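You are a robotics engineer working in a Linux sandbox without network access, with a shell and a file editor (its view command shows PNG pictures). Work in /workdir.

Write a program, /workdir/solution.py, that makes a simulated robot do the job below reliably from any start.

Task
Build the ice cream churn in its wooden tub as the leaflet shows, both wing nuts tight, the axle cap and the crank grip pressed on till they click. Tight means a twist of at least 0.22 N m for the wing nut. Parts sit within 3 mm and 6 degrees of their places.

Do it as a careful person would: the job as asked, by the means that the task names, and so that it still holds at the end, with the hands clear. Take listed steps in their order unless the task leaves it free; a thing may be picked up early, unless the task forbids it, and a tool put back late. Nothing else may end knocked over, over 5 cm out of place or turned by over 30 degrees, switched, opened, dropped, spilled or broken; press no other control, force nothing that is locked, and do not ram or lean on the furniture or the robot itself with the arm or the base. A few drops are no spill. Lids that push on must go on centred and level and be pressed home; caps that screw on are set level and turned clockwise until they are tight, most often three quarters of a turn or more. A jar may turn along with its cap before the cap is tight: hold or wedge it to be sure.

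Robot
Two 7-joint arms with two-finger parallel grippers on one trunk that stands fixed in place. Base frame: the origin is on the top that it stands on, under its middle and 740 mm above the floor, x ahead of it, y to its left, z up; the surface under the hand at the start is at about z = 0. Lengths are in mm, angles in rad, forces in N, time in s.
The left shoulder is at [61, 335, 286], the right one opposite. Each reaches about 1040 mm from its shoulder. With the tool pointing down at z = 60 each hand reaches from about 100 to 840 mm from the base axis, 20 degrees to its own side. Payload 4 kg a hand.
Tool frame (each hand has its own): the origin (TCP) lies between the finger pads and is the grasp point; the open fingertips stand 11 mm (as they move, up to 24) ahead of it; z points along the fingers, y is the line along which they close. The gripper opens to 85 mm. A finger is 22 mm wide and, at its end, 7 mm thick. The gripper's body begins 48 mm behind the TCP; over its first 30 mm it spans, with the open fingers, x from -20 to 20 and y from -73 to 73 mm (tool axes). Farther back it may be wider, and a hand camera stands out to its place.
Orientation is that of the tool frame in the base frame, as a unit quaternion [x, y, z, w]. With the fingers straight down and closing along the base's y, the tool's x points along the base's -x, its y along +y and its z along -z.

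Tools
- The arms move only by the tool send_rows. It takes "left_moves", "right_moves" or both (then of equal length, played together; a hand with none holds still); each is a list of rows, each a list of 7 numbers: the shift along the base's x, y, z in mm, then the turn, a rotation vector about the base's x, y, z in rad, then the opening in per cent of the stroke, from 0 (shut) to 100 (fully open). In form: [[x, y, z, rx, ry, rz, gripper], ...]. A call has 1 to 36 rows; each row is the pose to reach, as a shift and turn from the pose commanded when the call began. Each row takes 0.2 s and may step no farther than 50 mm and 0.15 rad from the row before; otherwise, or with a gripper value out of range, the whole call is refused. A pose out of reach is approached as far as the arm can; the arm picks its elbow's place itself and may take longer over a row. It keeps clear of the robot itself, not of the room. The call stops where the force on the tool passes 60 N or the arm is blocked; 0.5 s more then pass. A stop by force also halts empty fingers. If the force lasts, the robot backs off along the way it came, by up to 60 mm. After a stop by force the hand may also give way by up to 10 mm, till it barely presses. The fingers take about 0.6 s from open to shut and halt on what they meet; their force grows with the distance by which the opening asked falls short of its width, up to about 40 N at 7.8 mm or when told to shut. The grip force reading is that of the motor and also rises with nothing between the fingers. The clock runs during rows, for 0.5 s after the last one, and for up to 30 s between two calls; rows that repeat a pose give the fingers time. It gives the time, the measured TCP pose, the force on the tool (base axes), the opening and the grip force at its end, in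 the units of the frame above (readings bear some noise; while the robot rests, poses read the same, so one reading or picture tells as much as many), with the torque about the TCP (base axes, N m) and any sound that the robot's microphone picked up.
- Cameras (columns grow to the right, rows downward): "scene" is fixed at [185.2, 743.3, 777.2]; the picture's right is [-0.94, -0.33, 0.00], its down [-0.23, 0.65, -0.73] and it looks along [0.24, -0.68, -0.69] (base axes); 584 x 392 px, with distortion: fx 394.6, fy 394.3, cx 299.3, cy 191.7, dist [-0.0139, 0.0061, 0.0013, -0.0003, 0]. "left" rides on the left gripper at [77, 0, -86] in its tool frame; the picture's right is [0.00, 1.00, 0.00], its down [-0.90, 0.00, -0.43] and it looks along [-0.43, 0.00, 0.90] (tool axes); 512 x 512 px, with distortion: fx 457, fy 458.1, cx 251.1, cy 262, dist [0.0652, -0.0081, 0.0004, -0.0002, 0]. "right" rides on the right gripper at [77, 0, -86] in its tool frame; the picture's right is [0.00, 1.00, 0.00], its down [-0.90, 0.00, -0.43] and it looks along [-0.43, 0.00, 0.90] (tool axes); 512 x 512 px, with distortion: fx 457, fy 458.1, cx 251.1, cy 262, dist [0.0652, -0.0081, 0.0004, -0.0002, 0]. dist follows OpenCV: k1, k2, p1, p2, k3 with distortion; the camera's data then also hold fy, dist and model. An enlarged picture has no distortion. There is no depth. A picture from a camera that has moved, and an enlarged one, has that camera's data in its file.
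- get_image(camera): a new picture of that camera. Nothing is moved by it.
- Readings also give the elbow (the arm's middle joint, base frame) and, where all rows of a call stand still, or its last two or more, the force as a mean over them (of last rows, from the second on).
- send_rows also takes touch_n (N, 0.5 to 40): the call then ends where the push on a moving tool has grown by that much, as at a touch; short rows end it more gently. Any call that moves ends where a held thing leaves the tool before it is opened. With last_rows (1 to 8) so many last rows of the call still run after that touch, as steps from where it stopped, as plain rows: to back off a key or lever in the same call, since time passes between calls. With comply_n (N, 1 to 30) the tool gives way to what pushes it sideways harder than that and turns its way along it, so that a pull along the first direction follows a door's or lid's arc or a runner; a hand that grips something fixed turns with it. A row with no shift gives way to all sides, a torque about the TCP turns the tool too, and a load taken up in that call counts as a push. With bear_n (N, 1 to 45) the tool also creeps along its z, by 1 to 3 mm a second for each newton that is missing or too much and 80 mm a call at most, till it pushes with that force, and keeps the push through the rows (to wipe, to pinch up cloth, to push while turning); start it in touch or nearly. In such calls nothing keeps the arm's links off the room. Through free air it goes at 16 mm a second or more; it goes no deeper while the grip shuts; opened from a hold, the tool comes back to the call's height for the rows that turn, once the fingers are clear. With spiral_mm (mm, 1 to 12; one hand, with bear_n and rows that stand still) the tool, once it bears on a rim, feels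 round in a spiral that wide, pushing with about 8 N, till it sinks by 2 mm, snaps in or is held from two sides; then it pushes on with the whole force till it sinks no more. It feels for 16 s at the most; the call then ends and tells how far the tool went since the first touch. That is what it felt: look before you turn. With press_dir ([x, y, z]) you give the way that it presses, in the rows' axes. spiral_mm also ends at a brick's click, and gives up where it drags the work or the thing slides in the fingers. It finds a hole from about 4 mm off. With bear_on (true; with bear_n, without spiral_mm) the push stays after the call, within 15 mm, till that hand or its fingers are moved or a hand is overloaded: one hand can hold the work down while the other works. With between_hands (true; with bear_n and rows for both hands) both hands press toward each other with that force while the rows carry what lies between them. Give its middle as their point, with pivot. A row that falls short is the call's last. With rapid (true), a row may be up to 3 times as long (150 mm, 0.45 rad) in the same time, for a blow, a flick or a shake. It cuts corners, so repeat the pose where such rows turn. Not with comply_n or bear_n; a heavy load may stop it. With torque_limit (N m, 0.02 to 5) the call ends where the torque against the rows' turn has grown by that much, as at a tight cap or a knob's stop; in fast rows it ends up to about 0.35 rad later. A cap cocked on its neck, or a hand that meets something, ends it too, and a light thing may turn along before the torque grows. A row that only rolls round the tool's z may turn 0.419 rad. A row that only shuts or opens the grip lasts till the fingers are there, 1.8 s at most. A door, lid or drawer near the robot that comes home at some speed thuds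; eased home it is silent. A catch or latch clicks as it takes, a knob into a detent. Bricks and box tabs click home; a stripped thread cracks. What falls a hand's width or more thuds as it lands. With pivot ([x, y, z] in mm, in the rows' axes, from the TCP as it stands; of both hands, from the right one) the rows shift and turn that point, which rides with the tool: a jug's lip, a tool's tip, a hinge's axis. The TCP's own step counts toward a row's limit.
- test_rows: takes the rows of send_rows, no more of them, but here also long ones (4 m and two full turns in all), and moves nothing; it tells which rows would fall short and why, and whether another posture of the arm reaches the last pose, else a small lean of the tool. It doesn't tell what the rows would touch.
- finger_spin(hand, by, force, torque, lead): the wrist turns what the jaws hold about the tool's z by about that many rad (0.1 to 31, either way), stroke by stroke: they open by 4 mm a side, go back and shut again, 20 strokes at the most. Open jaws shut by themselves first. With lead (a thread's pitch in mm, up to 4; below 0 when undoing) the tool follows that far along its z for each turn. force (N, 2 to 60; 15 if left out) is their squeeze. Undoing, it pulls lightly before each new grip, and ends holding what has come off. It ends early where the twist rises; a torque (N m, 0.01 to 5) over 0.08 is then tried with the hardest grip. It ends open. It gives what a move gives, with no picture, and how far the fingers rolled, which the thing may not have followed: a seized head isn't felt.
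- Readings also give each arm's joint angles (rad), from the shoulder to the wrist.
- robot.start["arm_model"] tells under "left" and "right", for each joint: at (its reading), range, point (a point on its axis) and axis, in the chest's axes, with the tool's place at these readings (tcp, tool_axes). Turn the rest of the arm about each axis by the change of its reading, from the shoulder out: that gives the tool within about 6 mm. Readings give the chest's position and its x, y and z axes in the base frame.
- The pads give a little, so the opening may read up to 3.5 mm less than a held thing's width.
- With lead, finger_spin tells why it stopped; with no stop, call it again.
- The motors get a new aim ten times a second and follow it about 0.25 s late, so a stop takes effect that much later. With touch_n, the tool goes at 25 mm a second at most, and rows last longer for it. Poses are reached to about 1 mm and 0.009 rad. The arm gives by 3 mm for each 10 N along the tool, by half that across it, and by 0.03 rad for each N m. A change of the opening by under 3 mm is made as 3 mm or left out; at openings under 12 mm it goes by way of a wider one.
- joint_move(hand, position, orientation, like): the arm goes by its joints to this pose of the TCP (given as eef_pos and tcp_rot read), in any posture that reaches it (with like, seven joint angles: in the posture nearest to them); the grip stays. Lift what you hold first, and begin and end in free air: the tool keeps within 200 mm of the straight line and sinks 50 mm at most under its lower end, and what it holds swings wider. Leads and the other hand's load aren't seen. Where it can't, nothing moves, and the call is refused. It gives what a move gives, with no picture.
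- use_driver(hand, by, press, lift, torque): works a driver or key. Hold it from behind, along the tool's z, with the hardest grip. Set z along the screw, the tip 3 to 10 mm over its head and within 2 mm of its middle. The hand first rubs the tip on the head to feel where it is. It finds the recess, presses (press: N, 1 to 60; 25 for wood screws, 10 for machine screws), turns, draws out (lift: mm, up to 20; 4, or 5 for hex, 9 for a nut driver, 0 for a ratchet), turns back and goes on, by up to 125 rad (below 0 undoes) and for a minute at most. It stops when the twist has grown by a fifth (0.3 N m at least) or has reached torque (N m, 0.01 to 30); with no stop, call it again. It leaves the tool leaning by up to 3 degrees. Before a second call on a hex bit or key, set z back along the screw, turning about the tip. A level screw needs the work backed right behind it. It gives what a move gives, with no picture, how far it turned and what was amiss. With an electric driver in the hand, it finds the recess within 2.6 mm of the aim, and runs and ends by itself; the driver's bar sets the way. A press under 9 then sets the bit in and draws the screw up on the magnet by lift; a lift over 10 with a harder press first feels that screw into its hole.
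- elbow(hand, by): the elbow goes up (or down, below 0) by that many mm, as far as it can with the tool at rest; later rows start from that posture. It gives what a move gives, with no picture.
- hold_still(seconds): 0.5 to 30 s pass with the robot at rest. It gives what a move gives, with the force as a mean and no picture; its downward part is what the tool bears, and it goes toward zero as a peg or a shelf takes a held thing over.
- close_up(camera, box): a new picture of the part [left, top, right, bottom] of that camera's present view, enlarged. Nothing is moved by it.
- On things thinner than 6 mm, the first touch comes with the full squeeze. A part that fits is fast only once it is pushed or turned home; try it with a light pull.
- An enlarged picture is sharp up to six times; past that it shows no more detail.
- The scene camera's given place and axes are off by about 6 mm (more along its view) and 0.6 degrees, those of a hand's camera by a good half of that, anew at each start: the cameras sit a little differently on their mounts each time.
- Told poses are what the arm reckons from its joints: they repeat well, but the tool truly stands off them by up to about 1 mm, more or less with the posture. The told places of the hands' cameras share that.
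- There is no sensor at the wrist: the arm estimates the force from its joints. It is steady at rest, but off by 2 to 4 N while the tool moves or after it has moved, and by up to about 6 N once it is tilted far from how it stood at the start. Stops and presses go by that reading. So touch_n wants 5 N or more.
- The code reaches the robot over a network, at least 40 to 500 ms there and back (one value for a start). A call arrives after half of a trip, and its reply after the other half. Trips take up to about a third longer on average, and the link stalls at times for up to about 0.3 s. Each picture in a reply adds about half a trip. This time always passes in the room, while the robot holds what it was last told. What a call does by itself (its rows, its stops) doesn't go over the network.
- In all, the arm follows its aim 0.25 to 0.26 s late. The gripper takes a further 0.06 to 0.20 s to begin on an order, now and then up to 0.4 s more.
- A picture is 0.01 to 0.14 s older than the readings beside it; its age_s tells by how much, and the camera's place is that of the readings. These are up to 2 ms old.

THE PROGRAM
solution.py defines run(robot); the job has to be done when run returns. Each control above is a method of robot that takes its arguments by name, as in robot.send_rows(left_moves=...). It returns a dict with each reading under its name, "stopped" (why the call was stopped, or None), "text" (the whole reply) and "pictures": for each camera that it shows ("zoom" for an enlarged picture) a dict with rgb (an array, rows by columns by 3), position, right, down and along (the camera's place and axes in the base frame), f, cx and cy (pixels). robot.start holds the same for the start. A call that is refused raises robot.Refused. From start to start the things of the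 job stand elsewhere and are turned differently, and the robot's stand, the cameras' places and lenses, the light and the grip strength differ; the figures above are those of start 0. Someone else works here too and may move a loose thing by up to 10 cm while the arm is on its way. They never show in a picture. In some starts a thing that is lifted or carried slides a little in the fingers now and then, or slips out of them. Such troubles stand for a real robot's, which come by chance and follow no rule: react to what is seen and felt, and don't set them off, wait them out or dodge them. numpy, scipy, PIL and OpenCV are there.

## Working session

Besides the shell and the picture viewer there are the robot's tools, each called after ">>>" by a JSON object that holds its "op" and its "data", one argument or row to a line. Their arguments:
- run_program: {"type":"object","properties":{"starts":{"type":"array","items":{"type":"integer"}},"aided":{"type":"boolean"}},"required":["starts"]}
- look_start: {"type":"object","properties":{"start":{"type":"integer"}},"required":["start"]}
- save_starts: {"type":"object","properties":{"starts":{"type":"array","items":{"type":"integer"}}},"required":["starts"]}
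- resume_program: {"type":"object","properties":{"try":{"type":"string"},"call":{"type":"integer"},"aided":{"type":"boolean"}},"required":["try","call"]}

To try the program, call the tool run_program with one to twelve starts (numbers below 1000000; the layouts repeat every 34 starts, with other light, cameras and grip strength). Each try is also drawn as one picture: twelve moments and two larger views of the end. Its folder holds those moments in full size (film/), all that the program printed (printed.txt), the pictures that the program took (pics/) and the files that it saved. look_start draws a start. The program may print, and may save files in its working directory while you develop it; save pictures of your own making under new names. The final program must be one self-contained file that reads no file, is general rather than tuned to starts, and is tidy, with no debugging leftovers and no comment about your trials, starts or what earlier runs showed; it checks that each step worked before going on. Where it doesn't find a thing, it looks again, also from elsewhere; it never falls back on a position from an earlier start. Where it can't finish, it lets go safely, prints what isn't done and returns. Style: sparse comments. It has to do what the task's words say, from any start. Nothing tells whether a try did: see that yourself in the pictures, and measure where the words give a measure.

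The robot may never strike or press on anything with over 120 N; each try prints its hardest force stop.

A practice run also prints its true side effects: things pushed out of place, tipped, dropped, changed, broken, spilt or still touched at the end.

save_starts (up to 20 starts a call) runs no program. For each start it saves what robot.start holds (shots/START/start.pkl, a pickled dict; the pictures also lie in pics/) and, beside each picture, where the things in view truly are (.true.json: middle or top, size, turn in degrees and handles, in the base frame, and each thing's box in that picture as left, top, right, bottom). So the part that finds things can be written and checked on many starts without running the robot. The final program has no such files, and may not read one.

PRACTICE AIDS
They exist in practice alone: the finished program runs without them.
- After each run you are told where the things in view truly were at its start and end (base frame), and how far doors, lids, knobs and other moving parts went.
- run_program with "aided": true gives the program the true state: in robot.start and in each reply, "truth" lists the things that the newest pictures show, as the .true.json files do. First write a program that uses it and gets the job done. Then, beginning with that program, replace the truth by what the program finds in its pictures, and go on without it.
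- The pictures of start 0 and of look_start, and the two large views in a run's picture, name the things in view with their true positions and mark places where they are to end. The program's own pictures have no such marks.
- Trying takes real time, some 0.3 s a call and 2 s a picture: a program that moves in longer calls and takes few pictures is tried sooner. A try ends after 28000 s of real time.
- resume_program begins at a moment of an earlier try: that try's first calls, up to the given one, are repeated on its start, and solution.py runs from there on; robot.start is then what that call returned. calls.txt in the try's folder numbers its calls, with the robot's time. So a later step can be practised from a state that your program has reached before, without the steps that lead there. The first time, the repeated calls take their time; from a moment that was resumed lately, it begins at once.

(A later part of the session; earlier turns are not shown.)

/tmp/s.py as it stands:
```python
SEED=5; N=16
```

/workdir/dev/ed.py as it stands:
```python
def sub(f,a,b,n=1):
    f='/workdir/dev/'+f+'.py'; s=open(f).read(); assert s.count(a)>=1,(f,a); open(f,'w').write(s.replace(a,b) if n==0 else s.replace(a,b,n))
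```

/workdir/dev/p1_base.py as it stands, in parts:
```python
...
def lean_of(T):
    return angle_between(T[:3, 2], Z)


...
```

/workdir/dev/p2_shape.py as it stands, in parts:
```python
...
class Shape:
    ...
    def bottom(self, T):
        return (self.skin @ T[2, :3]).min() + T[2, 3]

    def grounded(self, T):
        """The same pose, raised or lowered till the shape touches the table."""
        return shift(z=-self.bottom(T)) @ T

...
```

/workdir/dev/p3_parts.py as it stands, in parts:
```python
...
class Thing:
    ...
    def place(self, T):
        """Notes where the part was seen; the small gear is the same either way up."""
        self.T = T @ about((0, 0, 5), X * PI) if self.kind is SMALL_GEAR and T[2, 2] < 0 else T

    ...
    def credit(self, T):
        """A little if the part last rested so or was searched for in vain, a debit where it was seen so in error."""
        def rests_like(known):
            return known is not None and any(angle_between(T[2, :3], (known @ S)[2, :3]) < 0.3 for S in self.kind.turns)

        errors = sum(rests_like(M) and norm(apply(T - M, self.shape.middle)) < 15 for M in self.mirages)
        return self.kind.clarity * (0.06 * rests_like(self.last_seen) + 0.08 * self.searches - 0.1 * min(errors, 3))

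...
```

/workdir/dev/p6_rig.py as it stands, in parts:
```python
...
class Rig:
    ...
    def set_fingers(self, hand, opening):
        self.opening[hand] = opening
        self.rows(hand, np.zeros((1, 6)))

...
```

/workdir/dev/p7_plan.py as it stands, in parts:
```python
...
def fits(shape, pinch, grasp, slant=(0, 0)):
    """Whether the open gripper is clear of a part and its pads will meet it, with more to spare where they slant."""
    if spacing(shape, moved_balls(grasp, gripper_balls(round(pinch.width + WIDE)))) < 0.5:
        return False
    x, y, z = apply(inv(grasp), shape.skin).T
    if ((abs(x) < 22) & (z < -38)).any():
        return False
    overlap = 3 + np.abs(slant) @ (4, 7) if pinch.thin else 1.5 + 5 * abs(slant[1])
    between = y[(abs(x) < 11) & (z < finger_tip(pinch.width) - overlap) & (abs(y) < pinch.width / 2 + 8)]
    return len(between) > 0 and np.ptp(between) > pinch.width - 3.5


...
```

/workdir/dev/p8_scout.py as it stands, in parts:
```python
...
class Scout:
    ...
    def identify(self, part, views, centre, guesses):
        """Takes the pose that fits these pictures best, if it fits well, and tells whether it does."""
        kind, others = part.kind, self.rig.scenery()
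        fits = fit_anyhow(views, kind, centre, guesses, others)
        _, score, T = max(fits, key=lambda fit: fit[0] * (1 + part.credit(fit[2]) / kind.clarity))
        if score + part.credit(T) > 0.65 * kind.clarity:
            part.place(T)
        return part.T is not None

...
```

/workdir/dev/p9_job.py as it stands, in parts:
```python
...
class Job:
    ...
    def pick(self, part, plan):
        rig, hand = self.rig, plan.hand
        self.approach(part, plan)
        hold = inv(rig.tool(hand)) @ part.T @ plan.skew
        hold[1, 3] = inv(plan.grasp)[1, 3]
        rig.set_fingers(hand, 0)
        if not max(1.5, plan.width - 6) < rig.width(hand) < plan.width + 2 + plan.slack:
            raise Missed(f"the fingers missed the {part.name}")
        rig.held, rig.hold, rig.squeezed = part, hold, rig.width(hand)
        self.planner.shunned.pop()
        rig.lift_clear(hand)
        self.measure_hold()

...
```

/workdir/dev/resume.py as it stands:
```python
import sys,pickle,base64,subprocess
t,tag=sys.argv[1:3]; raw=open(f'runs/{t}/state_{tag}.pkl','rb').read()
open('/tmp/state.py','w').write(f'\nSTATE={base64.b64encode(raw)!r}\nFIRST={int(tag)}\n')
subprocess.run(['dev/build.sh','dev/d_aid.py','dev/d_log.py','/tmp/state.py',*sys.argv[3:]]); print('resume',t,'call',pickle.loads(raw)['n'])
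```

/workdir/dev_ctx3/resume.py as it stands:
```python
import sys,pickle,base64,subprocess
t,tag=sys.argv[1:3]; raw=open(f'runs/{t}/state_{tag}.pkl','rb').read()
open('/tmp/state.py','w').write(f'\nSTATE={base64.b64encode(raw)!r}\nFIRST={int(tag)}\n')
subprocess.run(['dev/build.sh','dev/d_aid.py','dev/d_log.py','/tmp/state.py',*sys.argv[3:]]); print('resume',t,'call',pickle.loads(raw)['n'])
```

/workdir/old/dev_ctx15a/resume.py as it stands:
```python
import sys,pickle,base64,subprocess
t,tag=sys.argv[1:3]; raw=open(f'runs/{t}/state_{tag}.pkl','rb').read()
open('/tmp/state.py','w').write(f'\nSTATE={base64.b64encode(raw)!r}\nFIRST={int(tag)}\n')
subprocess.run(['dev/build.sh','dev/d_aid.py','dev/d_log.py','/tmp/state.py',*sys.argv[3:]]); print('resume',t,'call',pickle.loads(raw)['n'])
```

>>> {"op": "resume_program", "data": {
  "try": "053_start132",
  "call": 487,
  "aided": true
}}

```text
start 132: the program ran to its end; ended at 887 s after 24 calls; force stops 0; side effects: ic nut1 is still touched; picture: runs/054_start132/film.png
truly, at the start (base frame, mm): freezer block middle [537.0, 195.0, 66.0], turned -87.0 degrees; freezer block middle [540.0, 87.0, 66.0], turned -7.0 degrees; cream can middle [544.0, 336.0, 64.0], turned -174.0 degrees; clear churn cover middle [464.0, 470.0, 11.0], turned 86.0 degrees; churn bridge middle [519.0, -182.0, 26.0], turned -84.0 degrees; brass bush middle [490.0, 213.0, 9.0], turned -25.0 degrees; small gear middle [174.0, 273.0, 5.0], turned 8.0 degrees; large gear middle [539.0, 15.0, 11.0], turned 166.0 degrees; crank arm middle [312.0, -171.0, 15.0], turned -101.0 degrees; wing nut middle [207.0, -16.0, 9.0], turned 111.0 degrees; wing nut middle [442.0, -67.0, 9.0], turned 173.0 degrees; axle cap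 middle [601.0, -230.0, 8.0], turned 160.0 degrees; wooden crank grip middle [380.0, -278.0, 12.0], turned 0.0 degrees; churn tub middle [345.0, 100.0, 90.0], turned -90.0 degrees; leaflet middle [743.0, 87.0, 133.0], turned -87.0 degrees
truly, at the end (base frame, mm): freezer block middle [412.0, 101.0, 78.0], turned -90.0 degrees; freezer block middle [279.0, 100.0, 78.0], turned -89.0 degrees; cream can middle [344.0, 100.0, 76.0], turned -157.0 degrees; churn paddle middle [344.0, 99.0, 102.0], turned -30.0 degrees; clear churn cover middle [344.0, 99.0, 145.0], turned 41.0 degrees; churn bridge middle [345.0, 100.0, 186.0], turned -90.0 degrees; brass bush middle [490.0, 213.0, 9.0], turned -25.0 degrees; small gear middle [174.0, 273.0, 5.0], turned 8.0 degrees; large gear middle [539.0, 15.0, 11.0], turned 166.0 degrees; crank arm middle [312.0, -171.0, 15.0], turned -101.0 degrees; wing nut middle [345.0, -12.0, 179.0], turned -155.0 degrees; wing nut middle [478.0, -207.0, 8.0], turned 148.0 degrees; wooden crank grip middle [380.0, -285.0, 12.0], turned -78.0 degrees; churn tub middle [345.0, 100.0, 90.0], turned -90.0 degrees; leaflet middle [743.0, 87.0, 133.0], turned -87.0 degrees
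50 50.0 0.0 [-0.2, 0.8, 0.0] [484.5, -195.9, 22.8] [([477.0, -206.0, 8.0], 90, 147.0)]
46 46.4 0.1 [-0.4, 0.7, 0.4] [484.5, -195.9, 22.7] [([477.0, -206.0, 8.0], 90, 147.0)]
42 42.5 0.2 [-0.4, 0.6, 1.1] [484.6, -195.9, 23.0] [([477.0, -206.0, 8.0], 90, 147.0)]
39 39.2 0.6 [-1.7, 1.2, 1.0] [484.9, -196.1, 23.4] [([477.0, -206.0, 8.0], 90, 147.0)]
36 36.7 0.0 [-1.6, 0.5, 2.1] [484.8, -196.1, 23.6] [([477.0, -206.0, 8.0], 90, 147.0)]
33 36.4 18.3 [-2.4, 0.6, 2.7] [484.7, -196.1, 24.2] [([477.0, -206.0, 8.0], 89, 148.0)]
30 36.4 18.2 [-2.5, 0.6, 2.5] [484.7, -196.1, 24.2] [([477.0, -206.0, 8.0], 89, 148.0)]
27 36.0 30.3 [-1.9, 1.9, 3.4] [484.9, -196.1, 24.7] [([477.0, -206.0, 8.0], 89, 148.0)]
24 36.0 29.3 [-1.9, 1.8, 3.4] [485.0, -196.2, 24.7] [([477.0, -206.0, 8.0], 89, 148.0)]
20 36.0 29.9 [-1.8, 1.8, 3.4] [485.0, -196.2, 24.7] [([477.0, -207.0, 8.0], 89, 148.0)]
15 36.0 29.9 [-1.7, 1.7, 3.3] [485.0, -196.2, 24.7] [([477.0, -207.0, 8.0], 89, 148.0)]
0 36.0 29.4 [-1.7, 1.7, 3.3] [485.0, -196.3, 24.7] [([478.0, -207.0, 8.0], 89, 148.0)]
```

```bash
cd /workdir; cat > /tmp/e.py <<'E'
from ed import sub
sub('p9_job','''        hold[1, 3] = inv(plan.grasp)[1, 3]
        rig.set_fingers(hand, 0)
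''','''        hold[1, 3] = inv(plan.grasp)[1, 3]
        # A fallen part may flip between fingers that shut at full speed.
        for opening in plan.width + np.array([6.5, 3, -0.5, -4]) if lean_of(part.T) > 0.1 and plan.width > 15 else ():
            rig.set_fingers(hand, opening)
        rig.set_fingers(hand, 0)
''')
sub('p7_plan','''    overlap = 3 + np.abs(slant) @ (4, 7) if''','''    overlap = 2.5 + np.abs(slant) @ (3, 7) if''')
sub('p8_scout','''        if score + part.credit(T) > 0.65 * kind.clarity:
            part.place(T)''','''        if score + part.credit(T) > 0.65 * kind.clarity:
            part.place(T if kind.shape.bottom(T) > 0 else kind.shape.grounded(T))''')
E
cd dev; PYTHONPATH=. python3 /tmp/e.py; cd ..; grep -c . /tmp/t4.txt; grep -i "fail\|error\|none" /tmp/t4.txt | cut -c1-200; python3 dev/resume.py 049_start132 7 /tmp/s.py /tmp/n.py
```

```text
34
2731 solution.py
resume 049_start132 call 435
```

>>> {"op": "resume_program", "data": {
  "try": "049_start132",
  "call": 435,
  "aided": true
}}

```text
start 132: the program ran to its end; ended at 1228 s after 210 calls; force stops 0; side effects: none; picture: runs/055_start132/film.png
truly, at the start (base frame, mm): freezer block middle [537.0, 195.0, 66.0], turned -87.0 degrees; freezer block middle [540.0, 87.0, 66.0], turned -7.0 degrees; cream can middle [544.0, 336.0, 64.0], turned -174.0 degrees; clear churn cover middle [464.0, 470.0, 11.0], turned 86.0 degrees; churn bridge middle [519.0, -182.0, 26.0], turned -84.0 degrees; brass bush middle [490.0, 213.0, 9.0], turned -25.0 degrees; small gear middle [174.0, 273.0, 5.0], turned 8.0 degrees; large gear middle [539.0, 15.0, 11.0], turned 166.0 degrees; crank arm middle [312.0, -171.0, 15.0], turned -101.0 degrees; wing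 nut middle [207.0, -16.0, 9.0], turned 111.0 degrees; wing nut middle [442.0, -67.0, 9.0], turned 173.0 degrees; axle cap middle [601.0, -230.0, 8.0], turned 160.0 degrees; wooden crank grip middle [380.0, -278.0, 12.0], turned 0.0 degrees; churn tub middle [345.0, 100.0, 90.0], turned -90.0 degrees; leaflet middle [743.0, 87.0, 133.0], turned -87.0 degrees
truly, at the end (base frame, mm): freezer block middle [412.0, 101.0, 78.0], turned -90.0 degrees; freezer block middle [279.0, 100.0, 78.0], turned -89.0 degrees; cream can middle [344.0, 100.0, 76.0], turned -157.0 degrees; churn paddle middle [344.0, 99.0, 102.0], turned -30.0 degrees; clear churn cover middle [344.0, 99.0, 145.0], turned 41.0 degrees; churn bridge middle [345.0, 100.0, 186.0], turned -90.0 degrees; brass bush middle [490.0, 213.0, 9.0], turned -25.0 degrees; small gear middle [174.0, 273.0, 5.0], turned 8.0 degrees; large gear middle [539.0, 15.0, 11.0], turned 166.0 degrees; crank arm middle [312.0, -171.0, 15.0], turned -101.0 degrees; wing nut middle [345.0, -12.0, 179.0], turned -155.0 degrees; wing nut middle [574.0, -207.0, 8.0], turned -82.0 degrees; axle cap middle [601.0, -230.0, 8.0], turned 160.0 degrees; wooden crank grip middle [380.0, -285.0, 12.0], turned -78.0 degrees
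laid
lean 90 roll -19 z 8.0 w 36.8 tilt 33 side -0.03 true [([479.0, -205.0, 8.0], 90)] -> 37.1 put 7.0
laid
lean 95 roll 15 z 8.8 w 36.8 tilt 60 side 0.04 true [([552.0, -133.0, 8.0], 90)] -> 15.1 TROUBLE the fingers missed the wing nut
TROUBLE the wing nut left the fingers
lean 90 roll -11 z 8.0 w 37.2 tilt 33 side -0.00 true [([567.0, -215.0, 8.0], 90)] -> 11.9 TROUBLE the fingers missed the wing nut
Traceback (most recent call last):
  File "solution.py", line 2698, in run
    job.complete(left)
    ~~~~~~~~~~~~^^^^^^
  File "solution.py", line 2474, in complete
    self.build(step)
    ~~~~~~~~~~^^^^^^
  File "solution.py", line 2720, in build
    plan=pl.to_stop(part,step,seat); tool=plan.start@plan.grasp
                                          ^^^^^^^^^^
AttributeError: 'NoneType' object has no attribute 'start'
```

```bash
cd /workdir; grep -n "plan wing\|identify\| pick \|approach \|left the" runs/055_start132/log.txt | cut -c1-200 | tail -42
```

```text
67:   [18] identify/examine wing nut ok=True seed=[441. -99.   8.] rank=13.6 rel=0.91 at [440.7 -98.3   0.   -0.    0.  -41.9] lean=0 true-est=[ 0.3  1.3 -0. ] yaw=138.0 tilt=0 15s
69:  plan wing nut left cost=4.1 w=38 tilt=34/56 from [441. -98.   0.  -0.   0. -42.] to [ 560. -127.   17.   82.  -45.  -48.] cpu=56
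70:925 #511 approach l [0.0, 0.0, 0.0, 0.0]  tcp=[ 430.9 -139.5  159.4] F=[1.0, 0.2, 0.4] w=54.4  
71:   [19] locate_approach wingnut d=[ 0.4 -0.2  0.  -0.   0.   0.5] sc=0.39>0.46/225 at [441.1 -98.5   0.   -0.    0.  -41.4] true-est=[-0.1  1.5 -0. ] yaw=138.0 tilt=0
73:930 #514 approach l [-0.8, -1.2, -81.6, 0.0]  tcp=[462.1 -74.9  61.6] F=[-0.6, 0.6, -0.6] w=54.4  
74:   [20] approach wingnut d=[ 0.3  0.4  0.6 -0.   0.  -0.8] sc=0.34>0.39/223 at [441.4 -98.1   0.6  -0.    0.  -42.2] true-est=[-0.4  1.1 -0.6] yaw=138.0 tilt=0
75:933 #516 approach l [-15.3, -17.3, -34.9, -0.0] {'touch_n': 12} tcp=[446.9 -92.5  26.1] F=[-0.8, -0.4, 1.0] w=54.4  
76:934 #517 pick l [0.0, 0.0, 0.0, 0.0]  tcp=[446.2 -91.7  26.6] F=[-0.4, 0.8, -0.7] w=37.4  
99:   [27] identify/examine wing nut ok=True seed=[ 562. -128.    8.] rank=10.0 rel=0.78 at [ 561.1 -129.8    7.7  -42.5  -96.3   75.8] lean=95 true-est=[-1.2  1.   1. ] yaw=119.0 tilt=90 15s
101:  plan wing nut left cost=4.6 w=36.8 tilt=60/21 from [ 561. -130.    9.  -43.  -96.   76.] to [442. -96.   2.  -5. -14. 102.] cpu=83
102:1000 #546 approach l [0.0, 0.0, 0.0, 0.0]  tcp=[537.7 -59.1 147. ] F=[0.0, 0.8, -1.9] w=53.3  
103:   [28] locate_approach wingnut d=[-1.5 -0.6 -0.   0.   0.   0.3] sc=0.19>0.39/233 at [ 559.6 -130.5    8.8  -42.3  -96.5   76. ] true-est=[ 0.3  1.6 -0.1] yaw=119.0 tilt=90
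105:1013 #551 approach l [70.6, 36.5, 5.3, 0.0]  tcp=[ 507.3 -155.6   43.1] F=[0.7, 0.7, -0.2] w=53.3  
106:   [29] approach wingnut d=[ 0.8  0.7 -0.6  0.   0.   1. ] sc=0.23>0.33/240 at [ 560.5 -129.7    8.3  -41.6  -97.    76.7] true-est=[-0.6  1.   0.4] yaw=119.0 tilt=90
107:1016 #553 approach l [34.1, 16.3, -20.7, 0.0] {'touch_n': 12} tcp=[ 541.7 -139.1   21.9] F=[0.9, 2.0, 1.6] w=53.3  
108:1016 #554 pick l [0.0, 0.0, 0.0, 0.0]  tcp=[ 541.7 -139.1   22.1] F=[0.9, 1.9, 1.7] w=43.2  
109:1018 #555 pick l [0.0, 0.0, 0.0, 0.0]  tcp=[ 541.7 -139.1   22. ] F=[0.9, 2.0, 1.6] w=40.3  
110:1019 #556 pick l [0.0, 0.0, 0.0, 0.0]  tcp=[ 541.7 -139.    22.3] F=[0.8, 1.3, 1.2] w=36.4  
111:1020 #557 pick l [0.0, 0.0, 0.0, 0.0]  tcp=[ 542.2 -139.6   24.1] F=[-0.9, 1.3, 2.8] w=28.8  
112:1022 #558 pick l [0.0, 0.0, 0.0, 0.0]  tcp=[ 542.9 -140.2   25.9] F=[1.4, 0.4, 3.8] w=15.1  
126:   [34] identify/examine wing nut ok=True seed=[ 570. -124.    8.] rank=13.0 rel=0.90 at [ 569.6 -123.8    0.    -0.    -0.    62. ] lean=0 true-est=[-0.6  0.8 -0. ] yaw=62.0 tilt=0 15s
128:  plan wing nut right cost=6.9 w=38 tilt=34/56 from [ 570. -124.    0.   -0.   -0.   62.] to [ 560. -127.   17.   90.    2.   -2.] cpu=108
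129:1071 #577 approach r [0.0, 0.0, 0.0, 0.0]  tcp=[ 302.7 -328.1 1048.2] F=[-0.7, 1.0, -2.0] w=54.4  
130:   [35] locate_approach wingnut d=[-2.2  1.7  0.  -0.   0.   3.1] sc=0.05>0.42/224 at [ 567.4 -122.1    0.    -0.    -0.    65.1] true-est=[ 1.6 -0.9 -0. ] yaw=62.0 tilt=0
132:1083 #583 approach r [-1.7, -0.3, -81.2, 0.0]  tcp=[ 538.7 -108.4   60.8] F=[-0.3, -0.9, 0.5] w=54.0  
133:   [36] approach wingnut d=[ 0.1  0.2 -0.1  0.  -0.  -2.8] sc=0.21>0.28/223 at [ 567.5 -121.9   -0.1   -0.    -0.    62.2] true-est=[ 1.5 -1.1  0.1] yaw=62.0 tilt=0
134:1085 #585 approach r [21.7, -9.7, -34.6, -0.0] {'touch_n': 12} tcp=[ 560.1 -118.9   26.6] F=[-0.9, 0.1, -0.5] w=54.0  
135:1087 #586 pick r [0.0, 0.0, 0.0, 0.0]  tcp=[ 560.4 -118.9   27.1] F=[-1.6, 0.0, -2.1] w=37.4  
140:1098 #591 swing r  J part=[ 540.  -123.8  133.1] F=[0.5, -0.7, -3.7] w=0.0 the held thing left the tool thud
164:   [46] identify/examine wing nut ok=True seed=[ 567. -214.    7.] rank=8.6 rel=0.62 at [ 559.1 -208.7    8.    78.9   46.1   29.9] lean=90 true-est=[ 1.  -0.5  0. ] yaw=-132.0 tilt=90 15s
166:  plan wing nut right cost=6.4 w=37.2 tilt=33/57 from [ 559. -209.    8.  -56.   96. -105.] to [440. -97.   0.   0.   0.  30.] cpu=139
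167:1162 #614 approach r [0.0, 0.0, 0.0, 0.0]  tcp=[ 540.  -183.2  164. ] F=[-0.6, 0.0, -0.8] w=52.9  
168:   [47] locate_approach wingnut d=[ 1.3 -0.1  0.   0.   0.  -1. ] sc=0.08>0.38/230 at [ 560.4 -208.8    8.   -55.6   96.9 -105.9] true-est=[-0.1 -0.2  0. ] yaw=-132.0 tilt=90
170:1168 #617 approach r [1.8, -0.9, -81.7, -0.0]  tcp=[ 591.4 -236.6   61. ] F=[0.9, 1.2, -0.6] w=52.9  
171:   [48] approach wingnut d=[-0.5  0.6 -0.9 -0.   0.  -1.7] sc=0.18>0.37/230 at [ 559.9 -208.2    7.1  -54.5   98.2 -107. ] true-est=[ 0.5 -0.6  0.9] yaw=-132.0 tilt=90
172:1170 #619 approach r [-17.3, 15.0, -35.4, -0.0] {'touch_n': 12} tcp=[ 575.1 -221.9   25.4] F=[1.3, -1.6, 0.2] w=52.9  
173:1171 #620 pick r [0.0, 0.0, 0.0, 0.0]  tcp=[ 575.1 -221.8   25.2] F=[0.8, -1.0, -0.6] w=43.9  
174:1172 #621 pick r [0.0, 0.0, 0.0, 0.0]  tcp=[ 575.1 -221.8   25.1] F=[0.7, -0.9, -0.6] w=40.0  
175:1174 #622 pick r [0.0, 0.0, 0.0, 0.0]  tcp=[ 575.1 -221.8   25.1] F=[0.8, -0.9, -0.7] w=36.7  
176:1175 #623 pick r [0.0, 0.0, 0.0, 0.0]  tcp=[ 575.7 -222.8   26.7] F=[0.7, -0.2, -0.6] w=32.8 the held thing left the tool 
177:1176 #624 pick r [0.0, 0.0, 0.0, 0.0]  tcp=[ 578.1 -223.8   31.4] F=[-0.1, -3.1, 9.1] w=11.9  
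191:   [53] identify/examine wing nut ok=True seed=[ 571. -208.    7.] rank=9.4 rel=0.71 at [ 563.  -208.3    7.6  -88.3   58.1  -73.1] lean=96 true-est=[2.2 0.2 1.2] yaw=-82.0 tilt=90 15s
```

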